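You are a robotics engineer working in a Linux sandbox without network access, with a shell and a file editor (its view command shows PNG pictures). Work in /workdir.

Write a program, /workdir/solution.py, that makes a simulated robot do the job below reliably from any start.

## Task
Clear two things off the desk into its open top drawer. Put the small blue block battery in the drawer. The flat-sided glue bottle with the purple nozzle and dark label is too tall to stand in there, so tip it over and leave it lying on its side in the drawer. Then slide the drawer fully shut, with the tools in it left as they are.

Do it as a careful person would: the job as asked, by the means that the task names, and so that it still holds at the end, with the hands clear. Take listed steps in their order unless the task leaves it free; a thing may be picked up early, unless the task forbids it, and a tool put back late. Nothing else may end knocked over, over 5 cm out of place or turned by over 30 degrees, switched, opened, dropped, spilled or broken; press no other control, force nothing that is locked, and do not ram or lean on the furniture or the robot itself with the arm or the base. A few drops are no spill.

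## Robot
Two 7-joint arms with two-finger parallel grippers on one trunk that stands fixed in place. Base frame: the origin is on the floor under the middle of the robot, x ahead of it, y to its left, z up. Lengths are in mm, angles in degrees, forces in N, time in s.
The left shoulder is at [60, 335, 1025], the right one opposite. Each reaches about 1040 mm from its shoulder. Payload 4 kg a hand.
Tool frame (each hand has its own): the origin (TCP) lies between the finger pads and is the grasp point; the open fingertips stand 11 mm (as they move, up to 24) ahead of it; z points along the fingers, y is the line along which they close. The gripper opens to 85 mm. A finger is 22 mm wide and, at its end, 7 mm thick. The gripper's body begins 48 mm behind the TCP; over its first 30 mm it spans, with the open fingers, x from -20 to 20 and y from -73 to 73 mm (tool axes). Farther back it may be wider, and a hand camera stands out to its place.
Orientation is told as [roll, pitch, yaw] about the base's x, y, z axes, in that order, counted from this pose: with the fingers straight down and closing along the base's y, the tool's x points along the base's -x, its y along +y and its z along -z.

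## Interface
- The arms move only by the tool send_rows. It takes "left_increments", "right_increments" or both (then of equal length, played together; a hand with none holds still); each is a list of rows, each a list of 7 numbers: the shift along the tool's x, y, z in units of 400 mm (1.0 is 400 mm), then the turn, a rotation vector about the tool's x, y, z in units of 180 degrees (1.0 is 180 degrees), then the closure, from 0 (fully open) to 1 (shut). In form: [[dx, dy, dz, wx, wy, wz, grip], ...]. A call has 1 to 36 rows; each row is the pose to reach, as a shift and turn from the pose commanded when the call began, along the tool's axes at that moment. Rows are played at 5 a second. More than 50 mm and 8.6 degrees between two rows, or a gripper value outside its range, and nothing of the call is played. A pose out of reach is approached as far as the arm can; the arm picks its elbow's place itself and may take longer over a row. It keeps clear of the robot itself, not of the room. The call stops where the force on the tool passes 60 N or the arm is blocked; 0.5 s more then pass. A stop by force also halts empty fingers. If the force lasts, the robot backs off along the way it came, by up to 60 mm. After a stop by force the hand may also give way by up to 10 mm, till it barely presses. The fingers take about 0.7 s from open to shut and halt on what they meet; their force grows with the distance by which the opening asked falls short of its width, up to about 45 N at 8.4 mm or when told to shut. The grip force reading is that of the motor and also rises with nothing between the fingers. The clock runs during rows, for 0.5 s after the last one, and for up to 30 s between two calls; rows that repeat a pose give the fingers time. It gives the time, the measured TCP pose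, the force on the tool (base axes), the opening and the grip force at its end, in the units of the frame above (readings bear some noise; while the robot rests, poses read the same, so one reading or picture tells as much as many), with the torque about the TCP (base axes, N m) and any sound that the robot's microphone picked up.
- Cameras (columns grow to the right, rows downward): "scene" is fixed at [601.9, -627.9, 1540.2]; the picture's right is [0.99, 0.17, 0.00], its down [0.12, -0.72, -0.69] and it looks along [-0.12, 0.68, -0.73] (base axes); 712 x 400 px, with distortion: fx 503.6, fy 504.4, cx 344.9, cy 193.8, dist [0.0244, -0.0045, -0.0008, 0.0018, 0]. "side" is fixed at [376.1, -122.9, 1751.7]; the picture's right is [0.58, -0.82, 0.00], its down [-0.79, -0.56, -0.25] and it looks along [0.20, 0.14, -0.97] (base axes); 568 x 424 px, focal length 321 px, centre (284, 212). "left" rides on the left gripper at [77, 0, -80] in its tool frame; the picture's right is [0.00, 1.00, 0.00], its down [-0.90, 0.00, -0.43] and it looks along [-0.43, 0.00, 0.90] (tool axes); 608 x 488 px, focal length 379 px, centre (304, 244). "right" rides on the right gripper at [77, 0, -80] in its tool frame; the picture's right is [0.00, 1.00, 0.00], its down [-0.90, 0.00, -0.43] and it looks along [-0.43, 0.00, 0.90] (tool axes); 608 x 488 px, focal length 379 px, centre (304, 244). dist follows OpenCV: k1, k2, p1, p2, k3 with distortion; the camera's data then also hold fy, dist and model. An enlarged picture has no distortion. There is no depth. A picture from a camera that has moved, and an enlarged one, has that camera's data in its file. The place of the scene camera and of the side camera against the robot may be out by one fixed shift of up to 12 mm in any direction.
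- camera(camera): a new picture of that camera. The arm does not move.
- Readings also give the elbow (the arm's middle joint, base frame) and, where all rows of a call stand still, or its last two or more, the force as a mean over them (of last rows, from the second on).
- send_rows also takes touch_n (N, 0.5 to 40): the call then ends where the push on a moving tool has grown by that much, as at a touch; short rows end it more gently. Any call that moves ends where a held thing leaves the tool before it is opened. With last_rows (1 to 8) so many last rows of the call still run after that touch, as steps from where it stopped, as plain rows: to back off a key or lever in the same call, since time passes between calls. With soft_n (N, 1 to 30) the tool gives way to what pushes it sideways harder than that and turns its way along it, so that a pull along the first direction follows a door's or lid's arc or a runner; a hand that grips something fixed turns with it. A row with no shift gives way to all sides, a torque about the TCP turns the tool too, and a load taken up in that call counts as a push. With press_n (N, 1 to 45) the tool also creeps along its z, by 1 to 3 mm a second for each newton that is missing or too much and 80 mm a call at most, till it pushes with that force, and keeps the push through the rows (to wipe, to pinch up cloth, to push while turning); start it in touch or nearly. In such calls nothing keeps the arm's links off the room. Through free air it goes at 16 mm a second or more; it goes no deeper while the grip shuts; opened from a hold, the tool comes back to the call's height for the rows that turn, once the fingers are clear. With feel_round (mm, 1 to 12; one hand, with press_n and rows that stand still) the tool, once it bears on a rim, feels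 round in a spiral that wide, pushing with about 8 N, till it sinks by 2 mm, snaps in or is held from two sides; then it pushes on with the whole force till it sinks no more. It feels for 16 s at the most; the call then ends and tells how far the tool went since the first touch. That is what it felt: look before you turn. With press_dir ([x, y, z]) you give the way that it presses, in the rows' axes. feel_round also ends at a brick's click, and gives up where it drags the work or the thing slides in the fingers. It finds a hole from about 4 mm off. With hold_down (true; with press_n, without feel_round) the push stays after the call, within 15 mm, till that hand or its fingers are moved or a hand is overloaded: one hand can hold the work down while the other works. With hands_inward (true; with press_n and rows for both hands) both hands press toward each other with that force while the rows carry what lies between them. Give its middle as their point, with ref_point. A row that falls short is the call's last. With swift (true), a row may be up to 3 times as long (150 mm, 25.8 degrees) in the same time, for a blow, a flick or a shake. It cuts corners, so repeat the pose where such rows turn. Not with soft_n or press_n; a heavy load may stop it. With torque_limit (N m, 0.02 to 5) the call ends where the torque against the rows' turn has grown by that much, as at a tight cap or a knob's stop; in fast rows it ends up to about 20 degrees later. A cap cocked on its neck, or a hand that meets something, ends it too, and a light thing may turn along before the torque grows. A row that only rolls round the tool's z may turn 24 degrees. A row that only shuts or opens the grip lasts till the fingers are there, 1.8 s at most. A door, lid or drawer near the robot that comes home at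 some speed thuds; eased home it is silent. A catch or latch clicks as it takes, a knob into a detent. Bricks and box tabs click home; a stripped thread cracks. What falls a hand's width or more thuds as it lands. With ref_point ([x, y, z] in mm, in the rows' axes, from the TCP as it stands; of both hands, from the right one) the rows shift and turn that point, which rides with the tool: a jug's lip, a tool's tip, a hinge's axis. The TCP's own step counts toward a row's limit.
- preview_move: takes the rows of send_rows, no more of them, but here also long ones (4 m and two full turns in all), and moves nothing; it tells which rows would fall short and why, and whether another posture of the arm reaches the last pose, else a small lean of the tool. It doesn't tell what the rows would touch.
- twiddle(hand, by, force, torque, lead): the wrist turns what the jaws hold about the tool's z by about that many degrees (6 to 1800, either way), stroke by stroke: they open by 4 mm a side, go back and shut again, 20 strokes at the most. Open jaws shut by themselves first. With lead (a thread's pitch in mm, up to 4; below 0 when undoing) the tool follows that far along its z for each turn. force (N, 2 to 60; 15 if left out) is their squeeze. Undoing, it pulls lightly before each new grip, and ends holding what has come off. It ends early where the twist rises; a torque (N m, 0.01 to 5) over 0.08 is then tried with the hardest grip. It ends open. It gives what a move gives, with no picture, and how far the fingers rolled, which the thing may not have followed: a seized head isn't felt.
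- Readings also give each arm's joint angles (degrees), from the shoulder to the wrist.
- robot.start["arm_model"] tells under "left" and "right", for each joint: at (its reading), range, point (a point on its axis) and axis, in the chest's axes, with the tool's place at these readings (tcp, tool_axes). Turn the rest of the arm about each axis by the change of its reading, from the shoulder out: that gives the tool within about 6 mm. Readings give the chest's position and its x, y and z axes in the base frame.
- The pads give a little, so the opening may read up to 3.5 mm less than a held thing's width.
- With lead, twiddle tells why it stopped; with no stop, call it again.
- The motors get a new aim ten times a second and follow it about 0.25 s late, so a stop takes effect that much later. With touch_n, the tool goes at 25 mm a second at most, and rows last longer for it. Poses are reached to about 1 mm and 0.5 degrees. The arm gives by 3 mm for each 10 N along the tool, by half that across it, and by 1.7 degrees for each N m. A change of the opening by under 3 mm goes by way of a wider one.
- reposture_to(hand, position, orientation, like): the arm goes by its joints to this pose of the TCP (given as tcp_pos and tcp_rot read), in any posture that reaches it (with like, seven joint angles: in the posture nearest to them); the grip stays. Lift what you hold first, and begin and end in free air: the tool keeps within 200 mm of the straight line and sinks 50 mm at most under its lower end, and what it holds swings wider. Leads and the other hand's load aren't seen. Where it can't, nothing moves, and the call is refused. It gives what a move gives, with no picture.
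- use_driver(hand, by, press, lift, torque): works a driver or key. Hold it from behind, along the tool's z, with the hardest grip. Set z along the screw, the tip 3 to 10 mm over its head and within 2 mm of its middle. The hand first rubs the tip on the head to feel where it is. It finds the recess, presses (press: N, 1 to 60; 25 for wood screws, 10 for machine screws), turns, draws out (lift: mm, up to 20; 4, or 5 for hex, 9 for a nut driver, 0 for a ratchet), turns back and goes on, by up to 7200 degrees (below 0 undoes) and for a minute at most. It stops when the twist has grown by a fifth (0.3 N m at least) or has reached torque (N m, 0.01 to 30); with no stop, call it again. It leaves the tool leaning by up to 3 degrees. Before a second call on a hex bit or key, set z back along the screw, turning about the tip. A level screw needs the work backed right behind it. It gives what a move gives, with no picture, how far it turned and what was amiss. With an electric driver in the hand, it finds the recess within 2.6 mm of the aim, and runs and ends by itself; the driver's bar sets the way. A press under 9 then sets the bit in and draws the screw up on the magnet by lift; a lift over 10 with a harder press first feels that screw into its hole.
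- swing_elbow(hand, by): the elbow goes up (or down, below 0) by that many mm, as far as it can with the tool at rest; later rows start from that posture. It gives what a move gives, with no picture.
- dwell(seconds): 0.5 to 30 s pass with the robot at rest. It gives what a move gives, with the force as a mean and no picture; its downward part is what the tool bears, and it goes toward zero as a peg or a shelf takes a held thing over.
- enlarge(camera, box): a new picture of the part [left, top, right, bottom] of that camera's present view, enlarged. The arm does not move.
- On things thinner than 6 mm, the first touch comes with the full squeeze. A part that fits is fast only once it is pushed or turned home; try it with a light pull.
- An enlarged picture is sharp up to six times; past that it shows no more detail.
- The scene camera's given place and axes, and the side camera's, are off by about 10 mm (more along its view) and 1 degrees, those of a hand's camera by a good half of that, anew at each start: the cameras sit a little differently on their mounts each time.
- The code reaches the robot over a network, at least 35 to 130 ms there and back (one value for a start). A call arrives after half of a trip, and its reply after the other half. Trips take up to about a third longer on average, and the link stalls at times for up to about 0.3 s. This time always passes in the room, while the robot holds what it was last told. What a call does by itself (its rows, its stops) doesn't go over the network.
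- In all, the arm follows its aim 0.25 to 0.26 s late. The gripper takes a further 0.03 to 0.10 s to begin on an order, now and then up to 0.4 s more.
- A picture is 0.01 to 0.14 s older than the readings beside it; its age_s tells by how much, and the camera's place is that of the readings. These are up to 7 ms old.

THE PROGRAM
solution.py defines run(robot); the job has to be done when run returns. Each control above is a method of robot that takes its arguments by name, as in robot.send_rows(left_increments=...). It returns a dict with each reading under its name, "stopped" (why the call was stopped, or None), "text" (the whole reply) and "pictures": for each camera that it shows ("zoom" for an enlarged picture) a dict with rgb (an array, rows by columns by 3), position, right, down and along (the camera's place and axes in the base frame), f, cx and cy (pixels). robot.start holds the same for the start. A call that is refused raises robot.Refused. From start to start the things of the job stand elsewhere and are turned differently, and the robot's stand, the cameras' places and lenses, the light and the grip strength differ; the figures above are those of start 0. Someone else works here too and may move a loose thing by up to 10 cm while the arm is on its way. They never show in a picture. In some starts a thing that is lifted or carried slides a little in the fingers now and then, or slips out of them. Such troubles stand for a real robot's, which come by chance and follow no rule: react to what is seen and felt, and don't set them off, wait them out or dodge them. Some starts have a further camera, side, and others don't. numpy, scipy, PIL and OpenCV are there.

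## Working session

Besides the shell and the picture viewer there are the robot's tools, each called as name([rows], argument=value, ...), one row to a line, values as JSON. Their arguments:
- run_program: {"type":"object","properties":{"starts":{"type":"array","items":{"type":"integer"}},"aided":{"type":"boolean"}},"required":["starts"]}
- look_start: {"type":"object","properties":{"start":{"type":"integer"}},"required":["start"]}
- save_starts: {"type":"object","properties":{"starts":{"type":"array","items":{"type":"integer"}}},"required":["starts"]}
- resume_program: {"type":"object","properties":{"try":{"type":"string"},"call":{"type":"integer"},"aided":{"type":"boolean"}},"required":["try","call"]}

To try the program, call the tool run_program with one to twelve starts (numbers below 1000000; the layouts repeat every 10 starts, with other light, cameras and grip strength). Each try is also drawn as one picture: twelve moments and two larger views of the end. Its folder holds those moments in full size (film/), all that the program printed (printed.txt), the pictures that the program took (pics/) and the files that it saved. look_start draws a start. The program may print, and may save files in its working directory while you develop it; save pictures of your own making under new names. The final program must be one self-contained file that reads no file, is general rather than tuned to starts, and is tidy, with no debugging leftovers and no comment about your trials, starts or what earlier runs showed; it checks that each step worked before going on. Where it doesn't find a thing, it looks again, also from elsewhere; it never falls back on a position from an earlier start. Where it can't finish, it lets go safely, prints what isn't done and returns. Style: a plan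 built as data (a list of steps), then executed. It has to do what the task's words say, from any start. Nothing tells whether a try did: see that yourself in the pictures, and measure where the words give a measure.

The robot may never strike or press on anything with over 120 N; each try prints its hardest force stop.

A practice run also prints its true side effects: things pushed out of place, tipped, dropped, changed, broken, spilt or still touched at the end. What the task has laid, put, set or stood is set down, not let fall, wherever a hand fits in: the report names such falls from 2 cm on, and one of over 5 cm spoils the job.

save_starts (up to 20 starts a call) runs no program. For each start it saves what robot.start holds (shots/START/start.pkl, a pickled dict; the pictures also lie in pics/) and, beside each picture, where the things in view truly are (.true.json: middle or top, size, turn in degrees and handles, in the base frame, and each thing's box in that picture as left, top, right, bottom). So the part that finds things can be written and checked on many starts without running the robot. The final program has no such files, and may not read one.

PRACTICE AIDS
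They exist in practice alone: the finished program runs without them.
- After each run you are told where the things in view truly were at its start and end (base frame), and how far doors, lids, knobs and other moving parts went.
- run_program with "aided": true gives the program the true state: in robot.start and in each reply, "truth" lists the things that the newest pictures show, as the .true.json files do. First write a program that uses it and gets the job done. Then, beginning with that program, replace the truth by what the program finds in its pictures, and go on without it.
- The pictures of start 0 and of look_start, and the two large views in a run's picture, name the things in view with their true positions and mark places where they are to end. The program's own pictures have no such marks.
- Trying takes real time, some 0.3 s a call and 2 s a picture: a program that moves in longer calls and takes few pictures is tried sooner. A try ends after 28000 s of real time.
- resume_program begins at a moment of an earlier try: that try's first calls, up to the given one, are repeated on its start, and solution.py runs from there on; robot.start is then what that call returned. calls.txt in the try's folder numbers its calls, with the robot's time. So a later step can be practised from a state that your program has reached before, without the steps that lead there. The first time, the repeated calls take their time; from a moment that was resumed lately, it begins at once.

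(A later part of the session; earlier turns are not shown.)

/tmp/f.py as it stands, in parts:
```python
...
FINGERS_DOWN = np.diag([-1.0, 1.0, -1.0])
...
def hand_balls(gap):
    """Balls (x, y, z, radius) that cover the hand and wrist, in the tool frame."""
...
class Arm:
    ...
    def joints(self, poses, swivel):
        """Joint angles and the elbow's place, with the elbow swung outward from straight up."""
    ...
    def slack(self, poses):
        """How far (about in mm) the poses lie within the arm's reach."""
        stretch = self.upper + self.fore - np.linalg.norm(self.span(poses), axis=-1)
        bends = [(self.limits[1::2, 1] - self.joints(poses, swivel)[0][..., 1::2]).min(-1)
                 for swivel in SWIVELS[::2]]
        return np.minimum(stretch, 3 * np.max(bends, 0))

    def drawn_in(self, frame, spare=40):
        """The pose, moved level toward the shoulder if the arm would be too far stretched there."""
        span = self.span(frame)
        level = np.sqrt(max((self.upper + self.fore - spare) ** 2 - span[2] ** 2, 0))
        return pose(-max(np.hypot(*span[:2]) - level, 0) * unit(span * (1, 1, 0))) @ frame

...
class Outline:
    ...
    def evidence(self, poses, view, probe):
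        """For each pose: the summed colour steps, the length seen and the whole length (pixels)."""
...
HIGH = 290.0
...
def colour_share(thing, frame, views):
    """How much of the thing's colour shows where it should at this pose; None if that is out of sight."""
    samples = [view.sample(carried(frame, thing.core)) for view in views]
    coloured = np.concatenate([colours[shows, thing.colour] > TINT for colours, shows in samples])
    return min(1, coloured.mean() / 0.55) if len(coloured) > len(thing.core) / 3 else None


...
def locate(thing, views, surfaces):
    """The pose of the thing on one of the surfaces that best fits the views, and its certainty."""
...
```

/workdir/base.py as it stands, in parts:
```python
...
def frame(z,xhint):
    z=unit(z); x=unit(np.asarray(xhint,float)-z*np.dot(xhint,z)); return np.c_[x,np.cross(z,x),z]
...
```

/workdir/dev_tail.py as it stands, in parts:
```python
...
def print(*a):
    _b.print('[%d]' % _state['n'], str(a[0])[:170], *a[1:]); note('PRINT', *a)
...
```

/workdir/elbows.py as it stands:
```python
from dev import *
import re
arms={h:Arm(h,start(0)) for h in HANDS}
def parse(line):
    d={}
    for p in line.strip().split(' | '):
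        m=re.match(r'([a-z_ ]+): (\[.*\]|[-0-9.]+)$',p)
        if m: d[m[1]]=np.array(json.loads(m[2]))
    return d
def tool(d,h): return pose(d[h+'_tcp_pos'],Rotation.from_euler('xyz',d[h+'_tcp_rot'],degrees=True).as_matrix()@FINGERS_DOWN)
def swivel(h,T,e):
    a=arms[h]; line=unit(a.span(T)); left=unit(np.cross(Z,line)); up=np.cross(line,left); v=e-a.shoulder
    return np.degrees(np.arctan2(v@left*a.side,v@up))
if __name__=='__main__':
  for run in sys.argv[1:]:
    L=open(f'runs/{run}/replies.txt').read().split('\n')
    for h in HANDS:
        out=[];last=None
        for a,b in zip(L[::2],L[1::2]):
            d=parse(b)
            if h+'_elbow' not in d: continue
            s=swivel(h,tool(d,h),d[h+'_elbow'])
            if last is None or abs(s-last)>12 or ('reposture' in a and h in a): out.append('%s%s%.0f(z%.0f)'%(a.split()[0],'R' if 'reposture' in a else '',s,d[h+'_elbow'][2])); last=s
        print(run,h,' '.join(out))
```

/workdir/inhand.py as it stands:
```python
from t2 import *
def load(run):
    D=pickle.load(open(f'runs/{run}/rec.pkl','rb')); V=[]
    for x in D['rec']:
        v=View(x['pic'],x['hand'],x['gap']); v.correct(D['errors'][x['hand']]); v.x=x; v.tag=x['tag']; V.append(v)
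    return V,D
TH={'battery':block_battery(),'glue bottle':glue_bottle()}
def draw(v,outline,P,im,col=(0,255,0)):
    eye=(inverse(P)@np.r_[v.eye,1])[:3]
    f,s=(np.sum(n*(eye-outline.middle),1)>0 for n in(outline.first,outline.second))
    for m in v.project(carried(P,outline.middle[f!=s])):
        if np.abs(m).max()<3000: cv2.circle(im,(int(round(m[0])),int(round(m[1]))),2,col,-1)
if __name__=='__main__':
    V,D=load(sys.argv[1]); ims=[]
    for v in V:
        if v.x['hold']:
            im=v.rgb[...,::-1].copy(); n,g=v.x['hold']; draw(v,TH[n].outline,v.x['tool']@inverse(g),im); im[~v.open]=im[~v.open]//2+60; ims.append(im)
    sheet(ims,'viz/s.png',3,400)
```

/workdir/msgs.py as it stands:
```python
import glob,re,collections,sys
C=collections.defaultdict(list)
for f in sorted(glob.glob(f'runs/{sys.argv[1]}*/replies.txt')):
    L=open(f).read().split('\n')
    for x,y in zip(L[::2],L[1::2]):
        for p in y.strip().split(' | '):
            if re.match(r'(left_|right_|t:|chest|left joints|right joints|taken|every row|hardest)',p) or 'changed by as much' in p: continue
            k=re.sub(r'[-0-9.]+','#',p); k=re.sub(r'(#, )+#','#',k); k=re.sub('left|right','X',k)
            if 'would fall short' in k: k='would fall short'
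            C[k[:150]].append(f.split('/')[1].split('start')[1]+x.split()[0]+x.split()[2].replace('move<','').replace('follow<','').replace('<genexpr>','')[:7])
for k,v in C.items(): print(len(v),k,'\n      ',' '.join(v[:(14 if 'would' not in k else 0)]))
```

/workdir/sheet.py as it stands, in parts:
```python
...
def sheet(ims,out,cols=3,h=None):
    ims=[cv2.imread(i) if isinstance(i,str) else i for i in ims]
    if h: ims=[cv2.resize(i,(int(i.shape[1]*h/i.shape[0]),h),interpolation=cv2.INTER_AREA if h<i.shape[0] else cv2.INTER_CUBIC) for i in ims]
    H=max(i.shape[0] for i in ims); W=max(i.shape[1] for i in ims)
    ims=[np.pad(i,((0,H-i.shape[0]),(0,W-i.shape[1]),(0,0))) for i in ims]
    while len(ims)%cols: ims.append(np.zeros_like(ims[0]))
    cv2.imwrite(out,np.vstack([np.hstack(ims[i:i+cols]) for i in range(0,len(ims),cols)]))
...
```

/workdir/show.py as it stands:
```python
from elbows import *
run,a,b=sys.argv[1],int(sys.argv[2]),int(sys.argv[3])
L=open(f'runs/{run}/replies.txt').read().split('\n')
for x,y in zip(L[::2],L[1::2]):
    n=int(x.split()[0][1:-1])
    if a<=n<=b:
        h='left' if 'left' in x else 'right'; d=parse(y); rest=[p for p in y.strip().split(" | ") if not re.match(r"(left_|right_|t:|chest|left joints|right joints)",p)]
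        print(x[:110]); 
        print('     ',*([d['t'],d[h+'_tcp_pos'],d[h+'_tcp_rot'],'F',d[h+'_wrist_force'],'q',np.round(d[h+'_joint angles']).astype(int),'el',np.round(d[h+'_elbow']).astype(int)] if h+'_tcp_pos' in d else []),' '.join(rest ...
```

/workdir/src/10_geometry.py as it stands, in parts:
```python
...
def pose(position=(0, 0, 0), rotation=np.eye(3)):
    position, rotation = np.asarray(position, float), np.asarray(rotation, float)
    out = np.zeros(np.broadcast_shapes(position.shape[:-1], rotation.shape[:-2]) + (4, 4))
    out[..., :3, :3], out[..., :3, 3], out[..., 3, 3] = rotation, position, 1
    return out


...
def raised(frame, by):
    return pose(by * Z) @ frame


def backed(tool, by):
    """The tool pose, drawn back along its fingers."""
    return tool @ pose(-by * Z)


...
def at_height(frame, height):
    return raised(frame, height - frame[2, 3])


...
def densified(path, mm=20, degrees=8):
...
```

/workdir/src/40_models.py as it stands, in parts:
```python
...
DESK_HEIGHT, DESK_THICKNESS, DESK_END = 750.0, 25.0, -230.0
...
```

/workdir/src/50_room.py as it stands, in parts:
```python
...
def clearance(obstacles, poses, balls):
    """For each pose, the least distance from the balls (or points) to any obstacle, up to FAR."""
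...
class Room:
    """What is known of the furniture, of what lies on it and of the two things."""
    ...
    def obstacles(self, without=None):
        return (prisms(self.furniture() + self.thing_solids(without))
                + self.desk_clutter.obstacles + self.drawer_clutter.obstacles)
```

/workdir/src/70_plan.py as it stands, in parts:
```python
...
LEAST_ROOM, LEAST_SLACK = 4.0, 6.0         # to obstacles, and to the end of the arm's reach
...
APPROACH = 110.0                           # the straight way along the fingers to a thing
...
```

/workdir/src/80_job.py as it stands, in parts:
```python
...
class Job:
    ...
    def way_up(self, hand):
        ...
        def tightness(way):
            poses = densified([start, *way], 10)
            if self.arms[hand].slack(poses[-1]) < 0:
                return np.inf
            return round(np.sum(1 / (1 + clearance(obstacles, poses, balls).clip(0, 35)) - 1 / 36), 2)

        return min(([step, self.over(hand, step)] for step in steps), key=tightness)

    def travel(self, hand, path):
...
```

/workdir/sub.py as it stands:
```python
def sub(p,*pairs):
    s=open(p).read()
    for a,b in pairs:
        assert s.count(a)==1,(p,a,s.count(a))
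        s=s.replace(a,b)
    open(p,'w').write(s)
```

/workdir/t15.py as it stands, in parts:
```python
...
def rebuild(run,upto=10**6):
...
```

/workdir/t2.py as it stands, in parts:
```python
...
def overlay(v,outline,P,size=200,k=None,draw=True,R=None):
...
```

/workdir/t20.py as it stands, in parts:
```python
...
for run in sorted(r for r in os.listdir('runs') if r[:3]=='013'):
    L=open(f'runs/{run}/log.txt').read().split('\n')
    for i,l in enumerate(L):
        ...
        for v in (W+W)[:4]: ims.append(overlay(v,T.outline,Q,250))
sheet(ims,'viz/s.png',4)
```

run_program(starts=[30,31,32,33,34,35,36,37,38,39,23])

```text
start 30: the program ran to its end; ended at 649 s after 196 calls; force stops 0; side effects: none; picture: runs/016_start30/film.png
truly, at the start (base frame, mm): block battery middle [701.0, 167.0, 774.0], turned -126.0 degrees; top desk drawer floor top [640.0, -170.0, 594.0], turned -90.0 degrees; glue bottle middle [861.0, 250.0, 837.0], turned 162.0 degrees; top desk drawer middle [643.0, -170.0, 621.0], slid to 300.0 (shut 0.0, open 380.0); tape measure middle [505.0, -280.0, 627.0], turned -82.0 degrees; insulating tape middle [515.0, -125.0, 603.0], turned -50.0 degrees; pliers middle [597.0, -182.0, 602.0], turned -86.0 degrees; microfibre cloth middle [842.0, -232.0, 753.0]; insulating tape middle [510.0, -50.0, 603.0], turned -90.0 degrees
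truly, at the end (base frame, mm): block battery middle [847.0, -223.0, 618.0], turned -150.0 degrees; glue bottle middle [968.0, -100.0, 615.0], turned 5.0 degrees; top desk drawer middle [943.0, -170.0, 621.0], slid to -0.0 (shut 0.0, open 380.0)
truly, parts that move: top desk drawer slides from 0 (shut) to 380 (open) mm: 300 at the start, -0 to 369.3 on the way, -0 at the end; tester slider slides from 0 (shut) to 14 (open) mm: -0 at the start, -0 to -0 on the way, -0 at the end; connector lever seven turns from 0 (shut) to 16 (open) degrees: -0 at the start, -0 to -0 on the way, -0 at the end; connector lever five turns from 0 (shut) to 16 (open) degrees: -0 at the start, -0 to -0 on the way, -0 at the end; connector lever eight turns from 0 (shut) to 16 (open) degrees: -0 at the start, -0 to -0 on the way, -0 at the end; connector lever six turns from 0 (shut) to 16 (open) degrees: -0 at the start, -0 to -0 on the way, -0 at the end; sprung jaw slides from 0 (shut) to 3 (open) mm: -0 at the start, -0 to -0 on the way, -0 at the end; middle desk drawer slides from 0 (shut) to 380 (open) mm: 0 at the start, 0 to 0 on the way, 0 at the end
[196] Done.

start 31: the program ran to its end; ended at 652 s after 190 calls; force stops 0; side effects: none; picture: runs/016_start31/film.png
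truly, at the start (base frame, mm): block battery middle [864.0, 205.0, 774.0], turned -78.0 degrees; top desk drawer floor top [640.0, -120.0, 594.0], turned -90.0 degrees; glue bottle middle [784.0, 188.0, 837.0], turned 144.0 degrees; top desk drawer middle [643.0, -120.0, 621.0], slid to 300.0 (shut 0.0, open 380.0); tape measure middle [505.0, -230.0, 627.0], turned -82.0 degrees; microfibre cloth middle [842.0, -182.0, 753.0]; insulating tape middle [515.0, -75.0, 603.0], turned -50.0 degrees; pliers middle [597.0, -132.0, 602.0], turned -86.0 degrees; insulating tape middle [510.0, 0.0, 603.0], turned -90.0 degrees
truly, at the end (base frame, mm): block battery middle [833.0, -162.0, 618.0], turned 150.0 degrees; glue bottle middle [958.0, -32.0, 615.0], turned -127.0 degrees; top desk drawer middle [943.0, -120.0, 621.0], slid to -0.0 (shut 0.0, open 380.0)
truly, parts that move: top desk drawer slides from 0 (shut) to 380 (open) mm: 300 at the start, -0 to 369.1 on the way, -0 at the end; tester slider slides from 0 (shut) to 14 (open) mm: -0 at the start, -0 to -0 on the way, -0 at the end; sprung jaw slides from 0 (shut) to 3 (open) mm: -0 at the start, -0 to -0 on the way, -0 at the end; middle desk drawer slides from 0 (shut) to 380 (open) mm: 0 at the start, 0 to 0 on the way, 0 at the end
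[190] Done.

start 32: the simulator could not run this start; take another

start 33: the simulator could not run this start; take another

start 34: the program ran to its end; ended at 842 s after 283 calls; force stops 0; side effects: none; picture: runs/016_start34/film.png
truly, at the start (base frame, mm): block battery middle [908.0, 327.0, 774.0], turned -161.0 degrees; top desk drawer floor top [640.0, -120.0, 594.0], turned -90.0 degrees; glue bottle middle [741.0, 415.0, 837.0], turned 134.0 degrees; top desk drawer middle [643.0, -120.0, 621.0], slid to 300.0 (shut 0.0, open 380.0)
truly, at the end (base frame, mm): block battery middle [834.0, -152.0, 603.0], turned -30.0 degrees; glue bottle middle [967.0, -32.0, 615.0], turned -132.0 degrees; top desk drawer middle [943.0, -120.0, 621.0], slid to -0.0 (shut 0.0, open 380.0)
truly, parts that move: top desk drawer slides from 0 (shut) to 380 (open) mm: 300 at the start, -0 to 375.3 on the way, -0 at the end; tester slider slides from 0 (shut) to 14 (open) mm: -0 at the start, -0 to -0 on the way, -0 at the end; sprung jaw slides from 0 (shut) to 3 (open) mm: -0 at the start, -0 to -0 on the way, -0 at the end; middle desk drawer slides from 0 (shut) to 380 (open) mm: 0 at the start, 0 to 0 on the way, 0 at the end; connector lever seven turns from 0 (shut) to 16 (open) degrees: -0 at the start, -0 to -0 on the way, -0 at the end; connector lever five turns from 0 (shut) to 16 (open) degrees: -0 at the start, -0 to -0 on the way, -0 at the end
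[76] carrying the battery: the left hand was stopped on its way: stopped in row 21 (left hand): the held thing left the tool; the commanded pose is now the measured one
[121] put the battery in the drawer: the battery seemed to have been moved
[135] carrying the battery: the right hand was stopped on its way: stopped in row 8 (right hand): the held thing left the tool; the commanded pose is now the measured one
[166] carrying the battery: the right hand was stopped on its way: stopped in row 1 (right hand): the held thing left the tool; the commanded pose is now the measured one
[283] Done.

start 35: the program ran to its end; ended at 652 s after 220 calls; force stops 0; side effects: none; picture: runs/016_start35/film.png
truly, at the start (base frame, mm): block battery middle [778.0, 143.0, 774.0], turned -95.0 degrees; top desk drawer floor top [590.0, -120.0, 594.0], turned -90.0 degrees; glue bottle middle [813.0, 291.0, 837.0], turned -4.0 degrees; top desk drawer middle [593.0, -120.0, 621.0], slid to 300.0 (shut 0.0, open 380.0); microfibre cloth middle [792.0, -182.0, 753.0]; tape measure middle [455.0, -230.0, 627.0], turned -82.0 degrees
truly, at the end (base frame, mm): block battery middle [795.0, -173.0, 618.0], turned -150.0 degrees; glue bottle middle [920.0, -49.0, 615.0], turned 180.0 degrees; top desk drawer middle [893.0, -120.0, 621.0], slid to -0.0 (shut 0.0, open 380.0)
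truly, parts that move: top desk drawer slides from 0 (shut) to 380 (open) mm: 300 at the start, -0 to 368.9 on the way, -0 at the end; tester slider slides from 0 (shut) to 14 (open) mm: -0 at the start, -0 to -0 on the way, -0 at the end; sprung jaw slides from 0 (shut) to 3 (open) mm: -0 at the start, -0 to -0 on the way, -0 at the end; connector lever seven turns from 0 (shut) to 16 (open) degrees: -0 at the start, -0 to -0 on the way, -0 at the end; connector lever five turns from 0 (shut) to 16 (open) degrees: -0 at the start, -0 to -0 on the way, -0 at the end; connector lever eight turns from 0 (shut) to 16 (open) degrees: -0 at the start, -0 to -0 on the way, -0 at the end; middle desk drawer slides from 0 (shut) to 380 (open) mm: 0 at the start, 0 to 0 on the way, 0 at the end
[67] carrying the battery: the left hand was stopped on its way: stopped in row 9 (left hand): the held thing left the tool; the commanded pose is now the measured one
[220] Done.

start 36: the program ran to its end; ended at 455 s after 139 calls; force stops 0; side effects: none; picture: runs/016_start36/film.png
truly, at the start (base frame, mm): block battery middle [635.0, 246.0, 774.0], turned -37.0 degrees; top desk drawer floor top [750.0, -57.0, 594.0], turned -45.0 degrees; glue bottle middle [730.0, 146.0, 837.0], turned -139.0 degrees; top desk drawer middle [752.0, -54.0, 621.0], slid to 300.0 (shut 0.0, open 380.0)
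truly, at the end (base frame, mm): block battery middle [840.0, 201.0, 618.0], turned -45.0 degrees; glue bottle middle [920.0, 229.0, 615.0], turned 93.0 degrees; top desk drawer middle [964.0, 158.0, 621.0], slid to -0.0 (shut 0.0, open 380.0)
truly, parts that move: top desk drawer slides from 0 (shut) to 380 (open) mm: 300 at the start, -0 to 370.1 on the way, -0 at the end; tester slider slides from 0 (shut) to 14 (open) mm: -0 at the start, -0 to -0 on the way, -0 at the end; sprung jaw slides from 0 (shut) to 3 (open) mm: -0 at the start, -0 to -0 on the way, -0 at the end; middle desk drawer slides from 0 (shut) to 380 (open) mm: 0 at the start, 0 to 0 on the way, 0 at the end
[139] Done.

start 37: the program ran to its end; ended at 480 s after 151 calls; force stops 0; side effects: none; picture: runs/016_start37/film.png
truly, at the start (base frame, mm): block battery middle [481.0, 769.0, 774.0], turned 174.0 degrees; top desk drawer floor top [573.0, 333.0, 594.0], turned -45.0 degrees; glue bottle middle [519.0, 522.0, 837.0], turned 69.0 degrees; top desk drawer middle [575.0, 335.0, 621.0], slid to 300.0 (shut 0.0, open 380.0); battery tester middle [682.0, 740.0, 764.0], turned -42.0 degrees; drilled plywood offcut middle [633.0, 802.0, 754.0], turned 37.0 degrees; tester slider middle [712.0, 726.0, 773.0], slid to -0.0 (shut 0.0, open 14.0)
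truly, at the end (base frame, mm): block battery middle [756.0, 441.0, 618.0], turned 165.0 degrees; glue bottle middle [772.0, 605.0, 615.0], turned 27.0 degrees; top desk drawer middle [787.0, 547.0, 621.0], slid to -0.0 (shut 0.0, open 380.0)
truly, parts that move: top desk drawer slides from 0 (shut) to 380 (open) mm: 300 at the start, -0 to 369.4 on the way, -0 at the end; tester slider slides from 0 (shut) to 14 (open) mm: -0 at the start, -0 to -0 on the way, -0 at the end; sprung jaw slides from 0 (shut) to 3 (open) mm: -0 at the start, -0 to -0 on the way, -0 at the end; supply voltage dial turns from 0 (shut) to 150 (open) degrees: 0 at the start, 0 to 0 on the way, 0 at the end; middle desk drawer slides from 0 (shut) to 380 (open) mm: 0 at the start, 0 to 0 on the way, 0 at the end
[151] Done.

start 38: the program ran to its end; ended at 443 s after 153 calls; force stops 0; side effects: none; picture: runs/016_start38/film.png
truly, at the start (base frame, mm): block battery middle [718.0, 140.0, 774.0], turned 158.0 degrees; top desk drawer floor top [640.0, -70.0, 594.0], turned -90.0 degrees; glue bottle middle [799.0, 200.0, 837.0], turned -22.0 degrees; top desk drawer middle [643.0, -70.0, 621.0], slid to 300.0 (shut 0.0, open 380.0)
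truly, at the end (base frame, mm): block battery middle [895.0, 46.0, 618.0], turned -180.0 degrees; glue bottle middle [979.0, -76.0, 615.0], turned 156.0 degrees; top desk drawer middle [943.0, -70.0, 621.0], slid to -0.0 (shut 0.0, open 380.0)
truly, parts that move: top desk drawer slides from 0 (shut) to 380 (open) mm: 300 at the start, -0 to 368.5 on the way, -0 at the end; tester slider slides from 0 (shut) to 14 (open) mm: -0 at the start, -0 to -0 on the way, -0 at the end; sprung jaw slides from 0 (shut) to 3 (open) mm: -0 at the start, -0 to -0 on the way, -0 at the end; middle desk drawer slides from 0 (shut) to 380 (open) mm: 0 at the start, 0 to 0 on the way, 0 at the end
[152] Done.

start 39: the program ran to its end; ended at 480 s after 160 calls; force stops 0; side effects: none; picture: runs/016_start39/film.png
truly, at the start (base frame, mm): block battery middle [659.0, -56.0, 774.0], turned -173.0 degrees; top desk drawer floor top [590.0, -170.0, 594.0], turned -90.0 degrees; glue bottle middle [848.0, 195.0, 837.0], turned -64.0 degrees; top desk drawer middle [593.0, -170.0, 621.0], slid to 300.0 (shut 0.0, open 380.0); tape measure middle [455.0, -280.0, 627.0], turned -82.0 degrees; microfibre cloth middle [792.0, -232.0, 753.0]; pliers middle [547.0, -182.0, 602.0], turned -86.0 degrees; insulating tape middle [465.0, -125.0, 603.0], turned -50.0 degrees; marker pen middle [650.0, -245.0, 603.0], turned -100.0 degrees; insulating tape middle [460.0, -50.0, 603.0], turned -90.0 degrees
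truly, at the end (base frame, mm): block battery middle [793.0, -211.0, 618.0], turned -150.0 degrees; glue bottle middle [918.0, -97.0, 615.0], turned -167.0 degrees; top desk drawer middle [893.0, -170.0, 621.0], slid to -0.0 (shut 0.0, open 380.0)
truly, parts that move: top desk drawer slides from 0 (shut) to 380 (open) mm: 300 at the start, -0 to 370.3 on the way, -0 at the end; tester slider slides from 0 (shut) to 14 (open) mm: -0 at the start, -0 to -0 on the way, -0 at the end; sprung jaw slides from 0 (shut) to 3 (open) mm: -0 at the start, -0 to -0 on the way, -0 at the end; middle desk drawer slides from 0 (shut) to 380 (open) mm: 0 at the start, 0 to 0 on the way, 0 at the end; connector lever seven turns from 0 (shut) to 16 (open) degrees: -0 at the start, -0 to -0 on the way, -0 at the end
[160] Done.

start 23: the simulator could not run this start; take another
```

```bash
cd /workdir; python msgs.py 016; grep -v "reposture" runs/016_start34/log.txt | cut -c1-175; grep -h cpu runs/016*/log.txt
```

```text
14 would fall short 
       
4 stopped in row # (X hand): the held thing X the tool; the commanded pose is now the measured one 
       34[76]carry<d 34[135]carry<d 34[166]carry<d 35[67]carry<d
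2 heard: thud 
       38[147]<slide< 39[155]<slide<
[0] desk True [ 743.9 -119.4  750. ] [ 419.5 -117.9  750. ] q 0.46
[34] doubts [4.6 4.7]
[34] desk False [ 688.9 -120.7  752.4] [ 429.6 -120.6  752.4] q 0.66
[34] locate battery 8 0.54 [906.4 326.  774.9] [ 0.  0. 10.] False
[34] locate glue bottle 8 0.61 [739.4 414.1 812.4] [ 0.  0. 10.] False
[45] slid drawer False 368.4
[60] widened 369.7 best bottle room 22.0
[68]   confirm battery seen 1.00 sight True fit 0.68 colour 1 [0.6 0. ]
[68]   confirm glue bottle seen 0.00 sight True fit 0.00 colour None [4.2 3.1]
[70]   confirm battery seen 1.00 sight True fit 0.84 colour 1 [0.2 0.6]
[70]   confirm glue bottle seen 0.00 sight True fit 0.13 colour None [19.3  3.6]
[72]   confirm battery seen 1.00 sight True fit 0.85 colour 1 [0.7 0.8]
[72]   confirm glue bottle seen 0.00 sight True fit 0.00 colour None [4.2 3.1]
[74] took battery ('left w18 grasp [ 8. -0. 13.] [-0.5  0.  -0.9] cam -0.5 goal [-224.  -32. -134.] [0. 0. 1.] lift 74', 17.7, 19.8)
[75]   slid False [0. 0. 0. 0. 0. 0.] gap 17.7
[76] PRINT carrying the battery: the left hand was stopped on its way: stopped in row 21 (left hand): the held thing left the tool; the commanded pose is now the measured one
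[80] delivered battery fell True [661.7 -61.  618.9] [-0.1 -0.  10. ]
[88] locate battery 2 0.68 [736.8 -27.9 761.1] [5.2 8.5 0. ] [164.2 100.4]
[94] locate battery 4 0.67 [736.9 -28.1 761.1] [5.2 8.5 0. ] [164.2 100.4]
[100]   confirm battery seen 1.00 sight True fit 0.72 colour 1 [0.9 0.7]
[100]   confirm glue bottle seen 0.00 sight True fit 0.00 colour None [4.2 3.1]
[102]   confirm battery seen 1.00 sight True fit 0.77 colour 1 [1.3 0. ]
[102]   confirm glue bottle seen 0.00 sight True fit 0.00 colour None [4.2 3.1]
[112] locate battery 2 0.62 [819.1  -9.4 761.1] [-5.3 -8.5  0. ] [ 84.3 180. ]
[121] locate battery 4 0.60 [818.6  -9.9 761.1] [5.3 8.5 0. ] [83.7  0.6]
[121] PRINT put the battery in the drawer: the battery seemed to have been moved
[127]   confirm battery seen 1.00 sight True fit 0.75 colour 1 [0.4 0.1]
[127]   confirm glue bottle seen 0.00 sight True fit 0.00 colour None [4.2 3.1]
[129]   confirm battery seen 1.00 sight True fit 0.82 colour 1 [0.4 0. ]
[129]   confirm glue bottle seen 0.00 sight True fit 0.00 colour None [4.2 3.1]
[131]   confirm battery seen 1.00 sight True fit 0.86 colour 1 [0.5 0.1]
[131]   confirm glue bottle seen 0.00 sight True fit 0.00 colour None [4.2 3.1]
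[133] took battery ('right w26 grasp [ 0. 21. -7.] [ 0.  -0.9  0.5] cam 0.9 goal [-224.  -32. -147.] [-1.  0.  0.] lift 68', 26.6, 19.9)
[134]   slid False [0. 0. 0. 0. 0. 0.] gap 26.6
[135] PRINT carrying the battery: the right hand was stopped on its way: stopped in row 8 (right hand): the held thing left the tool; the commanded pose is now the measured on
[139] delivered battery fell True [706.7 -36.5 761.3] [ 0.2 10.   0. ]
[146] locate battery 2 0.68 [758.4  -7.2 761.1] [-9.7 -2.4  0. ] [ 59.4 105.3]
[152] locate battery 4 0.63 [758.4  -7.2 761.1] [-9.7 -2.4  0. ] [ 59.4 179.6]
[158]   confirm battery seen 1.00 sight True fit 0.65 colour 1 [0.8 0.2]
[158]   confirm glue bottle seen 0.00 sight True fit 0.00 colour None [4.2 3.1]
[160]   confirm battery seen 1.00 sight True fit 0.66 colour 1 [2.1 0.4]
[160]   confirm glue bottle seen 0.00 sight True fit 0.00 colour None [4.2 3.1]
[162]   confirm battery seen 1.00 sight True fit 0.63 colour 1 [1.9 0.5]
[162]   confirm glue bottle seen 0.00 sight True fit 0.00 colour None [4.2 3.1]
[164] took battery ('right w26 grasp [ -0. -17.  12.] [ 0.   0.5 -0.9] cam -0.5 goal [-224.  -42. -134.] [0. 0. 1.] lift 64', 26.4, 19.5)
[165]   slid False [0. 0. 0. 0. 0. 0.] gap 14.3
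[166] PRINT carrying the battery: the right hand was stopped on its way: stopped in row 1 (right hand): the held thing left the tool; the commanded pose is now the measured on
[170] delivered battery fell True [758.   -6.5 761.2] [-9.7 -2.4  0. ]
[177] locate battery 2 0.72 [760.   -6.9 761.1] [-9.7 -2.4  0. ] [2.  0.1]
[183] locate battery 4 0.72 [759.7  -6.7 761.1] [9.7 2.4 0. ] [  1.7 179.9]
[189]   confirm battery seen 1.00 sight True fit 0.52 colour 1 [1.1 0.2]
[189]   confirm glue bottle seen 0.00 sight True fit 0.00 colour None [4.2 3.1]
[191]   confirm battery seen 1.00 sight True fit 0.75 colour 1 [1.4 0. ]
[191]   confirm glue bottle seen 0.00 sight True fit 0.00 colour None [4.2 3.1]
[193]   confirm battery seen 1.00 sight True fit 0.79 colour 1 [1.9 0.4]
[193]   confirm glue bottle seen 0.00 sight True fit 0.00 colour None [4.2 3.1]
[195] took battery ('right w26 grasp [ 0. 21. -7.] [ 0.  -0.9  0.5] cam -0.9 goal [-224.  -32. -147.] [-0.5 -0.9  0. ] lift 68', 26.3, 19.6)
[196]   slid False [0. 0. 0. 0. 0. 0.] gap 26.3
[197]   slid False [0. 0. 0. 0. 0. 0.] gap 26.3
[198]   slid False [0. 0. 0. 0. 0. 0.] gap 26.3
[199] lowered [-0.3  0.6  3.4]
[202] delivered battery fell False [ 464.9 -152.1  605.2] [-5.  -8.6  0. ]
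[210] locate battery 2 0.69 [ 456.7 -154.9  605.1] [-5.1 -8.6  0. ] [  8.7 179.6]
[218]   confirm glue bottle seen 1.00 sight True fit 0.61 colour 1 [3.3 0.2]
[220]   confirm glue bottle seen 0.87 sight True fit 0.76 colour 1 [4.6 1.1]
[222]   confirm glue bottle seen 0.86 sight True fit 0.67 colour 1 [3.3 1.3]
[224] took glue bottle ('left w66 grasp [  0.   4. -11.] [-0.  -1.  -0.3] cam 1.0 goal [ -78.   70. -135.] [-0.7  0.7  0. ] lift 71', 65.5, 20.4)
[226]   slid False [-0.1 -4.4 -0.2 -0.3 -0.7  0. ] gap 65.5
[228]   slid False [ 0.  -5.  -1.3  4.8  0.1 -0. ] gap 65.2
[230]   slid True [ 0.  -4.6 -1.3  5.4  0.1 -0. ] gap 65.2
[231] reroute True left w66 grasp [ -0.   8. -10.] [ 0.  -1.  -0.2] cam 1.0 goal [ -78.   70. -135.] [-0.7  0.7  0. ] lift -90 1
[233]   slid False [ 0.   0.  -0.3  0.2  0.   0. ] gap 65.2
[234] lowered [ 0.3 -0.4  0.9]
[237] delivered glue bottle fell False [611.8 -50.8 617.5] [-7.4  6.7 -0. ]
[245] locate glue bottle 2 0.39 [616.9 -48.  617.4] [-7.9  6.2  0. ] [5.8 4. ]
[253] locate glue bottle 4 0.40 [615.9 -47.6 617.4] [-7.9  6.2  0. ] [5.3 4. ]
[266] slid drawer False 48.9
[280] slid drawer True -1.1
[283] PRINT Done.
[283] cpu 162 t 842.5
[196] cpu 148 t 649.1
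[190] cpu 144 t 652.4
[283] cpu 162 t 842.5
[220] cpu 150 t 651.7
[139] cpu 109 t 454.9
[151] cpu 116 t 480.1
[152] cpu 100 t 442.6
[160] cpu 114 t 479.7
```

View /workdir/runs/016_start34/film.png

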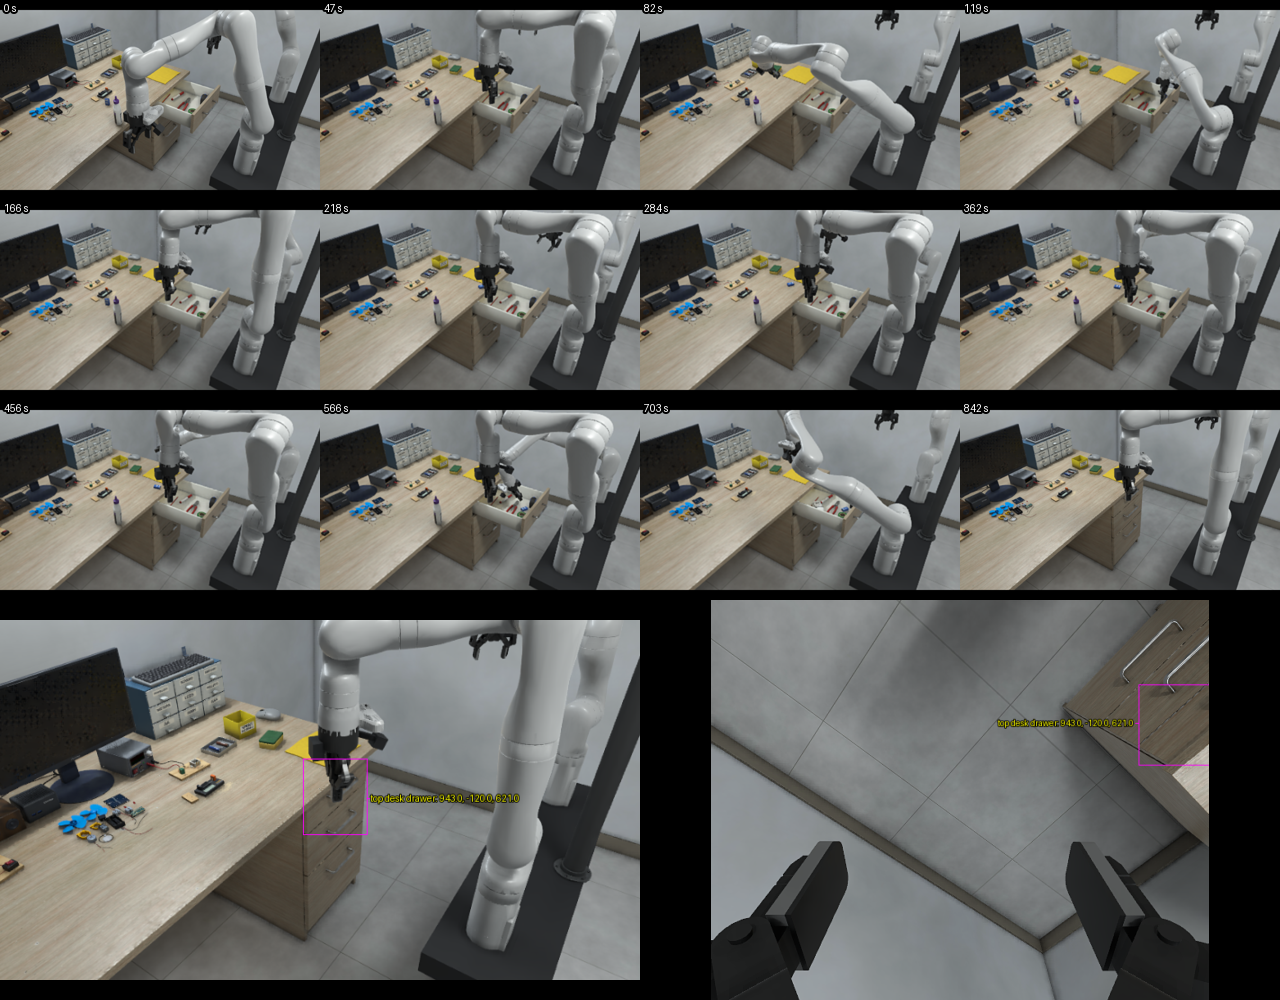

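```bash
cd /workdir && python show.py 016_start34 196 204 | cut -c1-210; python show.py 016_start34 227 238 | cut -c1-210; python show.py 016_start38 145 148 | cut -c1-210;  python show.py 016_start39 153 156 | cut -c1-210
```

```text
[196] send_rows move<follow<carry<deliver<stow {'right_increments': 6} 
      540.0 [753.3  -8.6 820. ] [ -0.1 -29.9  13.7] F [ 0.4  0.1 -0.4] q [  6  68 -56  65  81  52 123] el [ 449 -302 1186] 
[197] send_rows move<follow<carry<deliver<stow {'right_increments': 25} 
      546.5 [ 468.9 -147.6  815.6] [   0.3  -29.7 -119.8] F [-0.7  0.3 -0.5] q [ 13  60 -41  75  41  89   0] el [ 413 -254 1240] 
[198] send_rows move<follow<carry<deliver<stow {'right_increments': 19, 'touch_n': 5} 
      554.3 [ 468.  -146.3  660.2] [   0.   -30.2 -120.1] F [ 0.1 -0.3 -0.9] q [ 16  75 -35  73  47  77  -4] el [ 453 -225 1138] 
[199] send_rows move<lower<deliver<stow<succeeds {'right_increments': 24, 'touch_n': 3} 
      558.9 [ 468.2 -146.2  629.6] [  -0.5  -30.  -119.9] F [0.  0.  0.8] q [ 16  78 -34  72  47  75  -3] el [ 456 -220 1116] stopped in row 16 (right hand): the force on the tool changed by as much as was aske
[200] send_rows set_gap<is_holding<deliver<stow<succeeds {'right_increments': 3} 
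      560.8 [ 468.4 -146.3  629.6] [  -0.5  -30.  -119.9] F [-0.2  0.2 -0.2] q [ 16  78 -34  72  47  75  -3] el [ 456 -220 1116] 
[201] send_rows set_gap<deliver<stow<succeeds<execute {'right_increments': 3} 
      563.0 [ 468.4 -146.3  629.6] [  -0.5  -30.  -119.9] F [-0.3 -0.2 -0.9] q [ 16  78 -34  72  47  75  -3] el [ 456 -220 1116] 
[202] send_rows move<follow<deliver<stow<succeeds {'right_increments': 10} 
      566.3 [495.7 -98.8 725.7] [  -0.5  -30.  -119.9] F [-0.1  0.4 -0.8] q [ 20  72 -36  61  42  88   2] el [ 437 -197 1157] 
[203] send_rows move<follow<travel<look<find {'right_increments': 17} 
      571.6 [ 393.7  -99.9 1039.1] [  -0.3  -29.9 -120. ] F [-0.8  0.   0. ] q [ 19  42 -47  65  29 114  -1] el [ 324 -243 1340] 
[204] preview_move can_follow<travel<look<find<find_all {'right_increments': 1} 
      every row is in reach
[227] send_rows move<follow<carry<deliver<stow {'left_increments': 24} 
      645.4 [620.7 -57.4 798. ] [  0.3 -15.1 -41.9] F [ 0.  -1.3 -2. ] q [   8   72  -69   68 -107  -65  -31] el [ 459  287 1161] 
[228] camera picture<_snap2<has_slid<carry<deliver {'camera': 'left'} 
      taken
[229] send_rows move<follow<carry<deliver<stow {'left_increments': 18, 'touch_n': 5} 
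      656.8 [619.7 -60.2 655.3] [ -0.1 -15.  -41.8] F [ 0.6  0.4 -3.1] q [  9  84 -62  68 -98 -54 -35] el [ 474  270 1073] 
[230] camera picture<_snap2<has_slid<carry<deliver {'camera': 'left'} 
      taken
[231] preview_move can_follow<reroute<carry<deliver<stow {'left_increments': 3} 
      every row is in reach
[232] send_rows move<follow<carry<carry<deliver {'left_increments': 5} 
      669.9 [618.5 -57.4 659.7] [ -0.1  -9.8 -42.2] F [-0.1  0.8 -2. ] q [  12   85  -63   61 -104  -61  -28] el [ 474  256 1072] 
[233] camera picture<_snap2<has_slid<carry<carry {'camera': 'left'} 
      taken
[234] send_rows move<lower<deliver<stow<succeeds {'left_increments': 24, 'touch_n': 3} 
      679.3 [619.2 -58.  625.8] [ -0.1 -10.  -42.2] F [ 0.2 -0.1 -1.5] q [  12   88  -62   60 -102  -58  -28] el [ 469  250 1047] stopped in row 18 (left hand): the force on the tool changed by as much as was a
[235] send_rows set_gap<is_holding<deliver<stow<succeeds {'left_increments': 3} 
      681.2 [619.5 -57.8 625.9] [ -0.1  -9.9 -42.2] F [-0.1 -0.2 -1.9] q [  12   88  -62   60 -102  -58  -28] el [ 472  248 1050] 
[236] send_rows set_gap<deliver<stow<succeeds<execute {'left_increments': 3} 
      683.4 [619.6 -57.5 626.1] [  0.1  -9.7 -42.2] F [-0.1 -0.2 -0.8] q [  12   88  -62   60 -103  -58  -28] el [ 473  247 1048] 
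[237] send_rows move<follow<deliver<stow<succeeds {'left_increments': 10} 
      686.7 [605.4 -45.  734. ] [  0.1  -9.7 -42.2] F [-0.1 -0.4  0.2] q [   9   77  -65   67 -108  -64  -30] el [ 464  274 1128] 
[238] send_rows move<follow<travel<look<find {'left_increments': 14} 
      691.4 [ 605.8  -45.  1041.3] [  0.   -9.7 -42.2] F [-0.2  0.4  0.5] q [  16   57  -74   39 -120  -96  -13] el [ 399  241 1256] 
[145] send_rows move<<genexpr><slide<<genexpr><shut {'right_increments': 6, 'touch_n': 20} 
      419.0 [683.6 -70.9 612.2] [ -0.4 -59.6   0.8] F [-3.3  1.9  0.1] q [ 37  82   1  94 143  56   2] el [ 400  -85 1081] 
[146] send_rows move<<genexpr><slide<<genexpr><shut {'right_increments': 12, 'touch_n': 10} 
      422.9 [700.3 -71.3 612.5] [  0.3 -60.2  -0.3] F [-3.9 -0.7 -0.3] q [ 36  83   2  91 143  54   3] el [ 401  -90 1076] 
[147] send_rows move<<genexpr><slide<<genexpr><shut {'right_increments': 28, 'touch_n': 10} 
      427.3 [703.7 -71.7 613.2] [  0.3 -60.5  -0.5] F [-1.3 -1.2  0.1] q [ 36  83   2  90 142  54   3] el [ 403  -92 1078] heard: thud stopped in row 14 (right hand): the force on the tool changed by as much as
[148] send_rows move<follow<slide<<genexpr><shut {'right_increments': 5} 
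      429.6 [688.6 -71.7 613.1] [  0.3 -60.4  -0.4] F [ 0.9 -0.2  0. ] q [ 36  82   1  93 142  56   2] el [ 400  -89 1079] 
[153] send_rows move<<genexpr><slide<<genexpr><shut {'left_increments': 6, 'touch_n': 20} 
      454.6 [ 629.6 -171.2  612.7] [ -0.5 -59.9   0.2] F [-3.3  0.3  0.8] q [64 88 10 61 91 42 35] el [ 251  -42 1038] 
[154] send_rows move<<genexpr><slide<<genexpr><shut {'left_increments': 12, 'touch_n': 10} 
      458.4 [ 647.1 -170.5  613.1] [  0.1 -59.7  -0.6] F [-4.  -2.  -0.2] q [62 89 10 58 91 41 38] el [ 262  -37 1032] 
[155] send_rows move<<genexpr><slide<<genexpr><shut {'left_increments': 29, 'touch_n': 10} 
      464.1 [ 653.8 -170.3  614.1] [  0.  -60.1  -0.1] F [-1.4 -0.3  0.7] q [61 90 10 57 90 41 39] el [ 266  -36 1027] heard: thud stopped in row 22 (left hand): the force on the tool changed by as much as was 
[156] send_rows move<follow<slide<<genexpr><shut {'left_increments': 5} 
      466.4 [ 639.9 -170.4  613.6] [  0.  -60.1  -0.2] F [ 0.8  0.9 -0.3] q [63 89 10 59 90 42 37] el [ 260  -41 1033] 
```

```bash
cd /workdir && cat > t25.py <<'EOF'
from t15 import *
R,arms,B,G,V=rebuild('016_start34',200)
B.pose=pose((464.9,-152.1,605.2))@B.pose[:3,:3].tolist().__class__ and B.pose if False else None
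hand='right'; arm=arms[hand]
s=pose((495.7,-98.8,725.7),Rotation.from_euler('xyz',[-0.5,-30,-119.9],degrees=True).as_matrix()@FINGERS_DOWN)
def over(frame,height=HIGH,spare=40): return arm.drawn_in(at_height(frame,max(frame[2,3],DESK_HEIGHT+height)),spare)
steps=[s,backed(s,50),backed(s,APPROACH),raised(s,90),pose(-100*R.desk[:3,0])@s,pose(-100*R.desk[:3,0])@raised(s,90)]
ob,balls=R.obstacles(),hand_balls(38.)
for st in steps:
    way=[st,over(st)]; poses=densified([s,*way],10); c=clearance(ob,poses,balls)
    print(way[1][:3,3],'slack %.0f'%arm.slack(poses[-1]),'min %.1f'%c.min(),'tight %.2f'%np.sum(1/(1+c.clip(0,35))-1/36),arm.joints(poses[-1],0)[0],arm.joints(poses[-1],50)[0])
print(arm.limits[:,1])
EOF
sed -i '3d' t25.py; python t25.py
```

```text
[ 495.7  -98.8 1040. ] slack -6 min 60.0 tight 0.00 [ 35.7  49.5   0.   38.6  13.2 119.1  28. ] [ 20.5  56.1 -57.4  38.6  49.2 128.8   9. ]
[ 490.5  -90.7 1040. ] slack -7 min 60.0 tight 0.00 [ 36.5  49.6  -0.   38.4  12.7 119.4  27. ] [ 21.5  56.2 -57.3  38.4  48.7 128.9   8. ]
[ 484.1  -82.2 1040. ] slack -8 min 60.0 tight 0.00 [ 37.5  49.6  -0.   38.4  12.2 119.7  25.9] [ 22.5  56.2 -57.3  38.4  48.1 128.9   6.8]
[ 495.7  -98.8 1040. ] slack -6 min 60.0 tight 0.00 [ 35.7  49.5  -0.   38.6  13.2 119.1  28. ] [ 20.5  56.1 -57.4  38.6  49.2 128.8   9. ]
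[ 395.7  -98.8 1040. ] slack 27 min 0.0 tight 5.04 [ 41.7  35.9  -0.   64.6   9.1 108.2  18.9] [ 13.8  48.3 -66.   64.6  37.1 120.1 -11.2]
[ 395.7  -98.8 1040. ] slack 27 min 48.7 tight 0.00 [ 41.7  35.9  -0.   64.6   9.1 108.2  18.9] [ 13.8  48.3 -66.   64.6  37.1 120.1 -11.2]
[175. 126. 175. 145. 175. 117. 175.]
```

```bash
cd /workdir && python - <<'EOF'
from sub import sub
sub('src/80_job.py',
("""            poses = densified([start, *way], 10)
            if self.arms[hand].slack(poses[-1]) < 0:
                return np.inf
            return round(np.sum(1 / (1 + clearance(obstacles, poses, balls).clip(0, 35)) - 1 / 36), 2)

        return min(([step, self.over(hand, step)] for step in steps), key=tightness)
""","""            poses = densified([start, *way], 10)
            nearness = np.sum(1 / (1 + clearance(obstacles, poses, balls).clip(0, 35)) - 1 / 36)
            return round(nearness, 2) + 0.5 * (self.arms[hand].slack(poses[-1]) < LEAST_SLACK)

        return min(([step, self.over(hand, step, spare=spare)] for spare in (40, 110) for step in steps),
                   key=tightness)
"""))
EOF
python - <<'EOF'
import glob,re
for name in ('battery','glue bottle'):
    out=[]
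    for f in sorted(glob.glob('/workdir/runs/0*/log.txt')):
        if f.split('/')[-2][:3]<'008': continue
        L=open(f).read().split('\n')
        for i,l in enumerate(L):
            if f'delivered {name} fell False' in l:
                z=float(re.findall(r'[-\d.]+',l.split('False')[1])[2])
                if z<700:
                    v=[]
                    for m in L[i+1:]:
                        if f'locate {name}' in m: v.append(float(m.split(name)[1].split()[1]))
                        elif 'reposture' not in m: break
                    if v: out.append((v[-1],v[0],f.split('/')[-2]))
    print(name,len(out),sorted(out)[:12])
EOF
```

```text
battery 31 [(0.43, 0.43, '016_start38'), (0.44, 0.44, '008_start5'), (0.44, 0.44, '008_start8'), (0.46, 0.46, '013_start29'), (0.47, 0.47, '016_start36'), (0.49, 0.49, '009_start18'), (0.49, 0.49, '016_start30'), (0.49, 0.49, '016_start37'), (0.5, 0.5, '009_start13'), (0.5, 0.5, '016_start35'), (0.51, 0.51, '008_start6'), (0.51, 0.51, '009_start16')]
glue bottle 31 [(0.32, 0.32, '016_start37'), (0.4, 0.39, '016_start34'), (0.41, 0.42, '013_start22'), (0.42, 0.41, '012_start13'), (0.42, 0.42, '012_start17'), (0.49, 0.49, '009_start20'), (0.53, 0.38, '009_start14'), (0.55, 0.55, '009_start17'), (0.55, 0.55, '016_start31'), (0.56, 0.56, '013_start21'), (0.58, 0.58, '008_start4'), (0.59, 0.59, '016_start30')]
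```

```bash
cd /workdir && sed -n '/delivered glue/,$p' runs/016_start37/log.txt | cut -c1-170; cat > t26.py <<'EOF'
from t15 import *
ims=[]; G=TH['glue bottle']
for run in ('016_start37','016_start34','013_start22','012_start13'):
    L=open(f'runs/{run}/log.txt').read().split('\n'); l=[l for l in L if 'delivered glue bottle fell False' in l][-1]; n=int(l[1:l.index(']')])
    V,D=load(run); W=[v for v in V if v.x['n']>n][:4]; R=Room([]); R.desk=W[0].x['desk']; R.drawer=W[0].x['drawer']
    P,c=locate(G,W,(R.desk_top,R.drawer_floor)); 
    for v in W:
        e=G.outline.evidence(P[None],v,1.5)[:,0]; print(run,'fit %.2f seen %.2f'%(e[0]/max(e[1],1),e[1]/e[2]),'colour',colour_share(G,P,[v])); ims.append(overlay(v,G.outline,P,300))
    print('  ->%.2f'%c)
    while len(ims)%4: ims.append(0*ims[0])
sheet(ims,'viz/s.png',4)
EOF
python t26.py
```

```text
[109] delivered glue bottle fell False [498.2 368.3 614.2] [ 4.6 -8.9  0. ]
[117] locate glue bottle 2 0.32 [509.6 373.3 614.2] [ 3.4 -9.4  0. ] [12.4  7.1]
[123] locate glue bottle 4 0.32 [510.3 372.8 614.2] [ 3.4 -9.4  0. ] [12.9  7. ]
[125]   reposture left True
[134] slid drawer False 51.9
[137]   reposture left True
[148] slid drawer True 1.2
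[151] PRINT Done.
[151] cpu 116 t 480.1
016_start37 fit 0.35 seen 1.00 colour 1
016_start37 fit 0.29 seen 1.00 colour 1
016_start37 fit 0.29 seen 1.00 colour 1
016_start37 fit 0.35 seen 1.00 colour 1
  ->0.32
016_start34 fit 0.41 seen 1.00 colour 1
016_start34 fit 0.33 seen 1.00 colour 0.404040404040404
016_start34 fit 0.42 seen 1.00 colour 1
016_start34 fit 0.44 seen 1.00 colour 1
  ->0.40
013_start22 fit 0.45 seen 1.00 colour 1
013_start22 fit 0.37 seen 1.00 colour 1
013_start22 fit 0.38 seen 1.00 colour 1
013_start22 fit 0.43 seen 1.00 colour 1
  ->0.41
012_start13 fit 0.43 seen 1.00 colour 1
012_start13 fit 0.38 seen 1.00 colour 0.9427609427609426
012_start13 fit 0.36 seen 1.00 colour 1
012_start13 fit 0.48 seen 1.00 colour 1
  ->0.42
```

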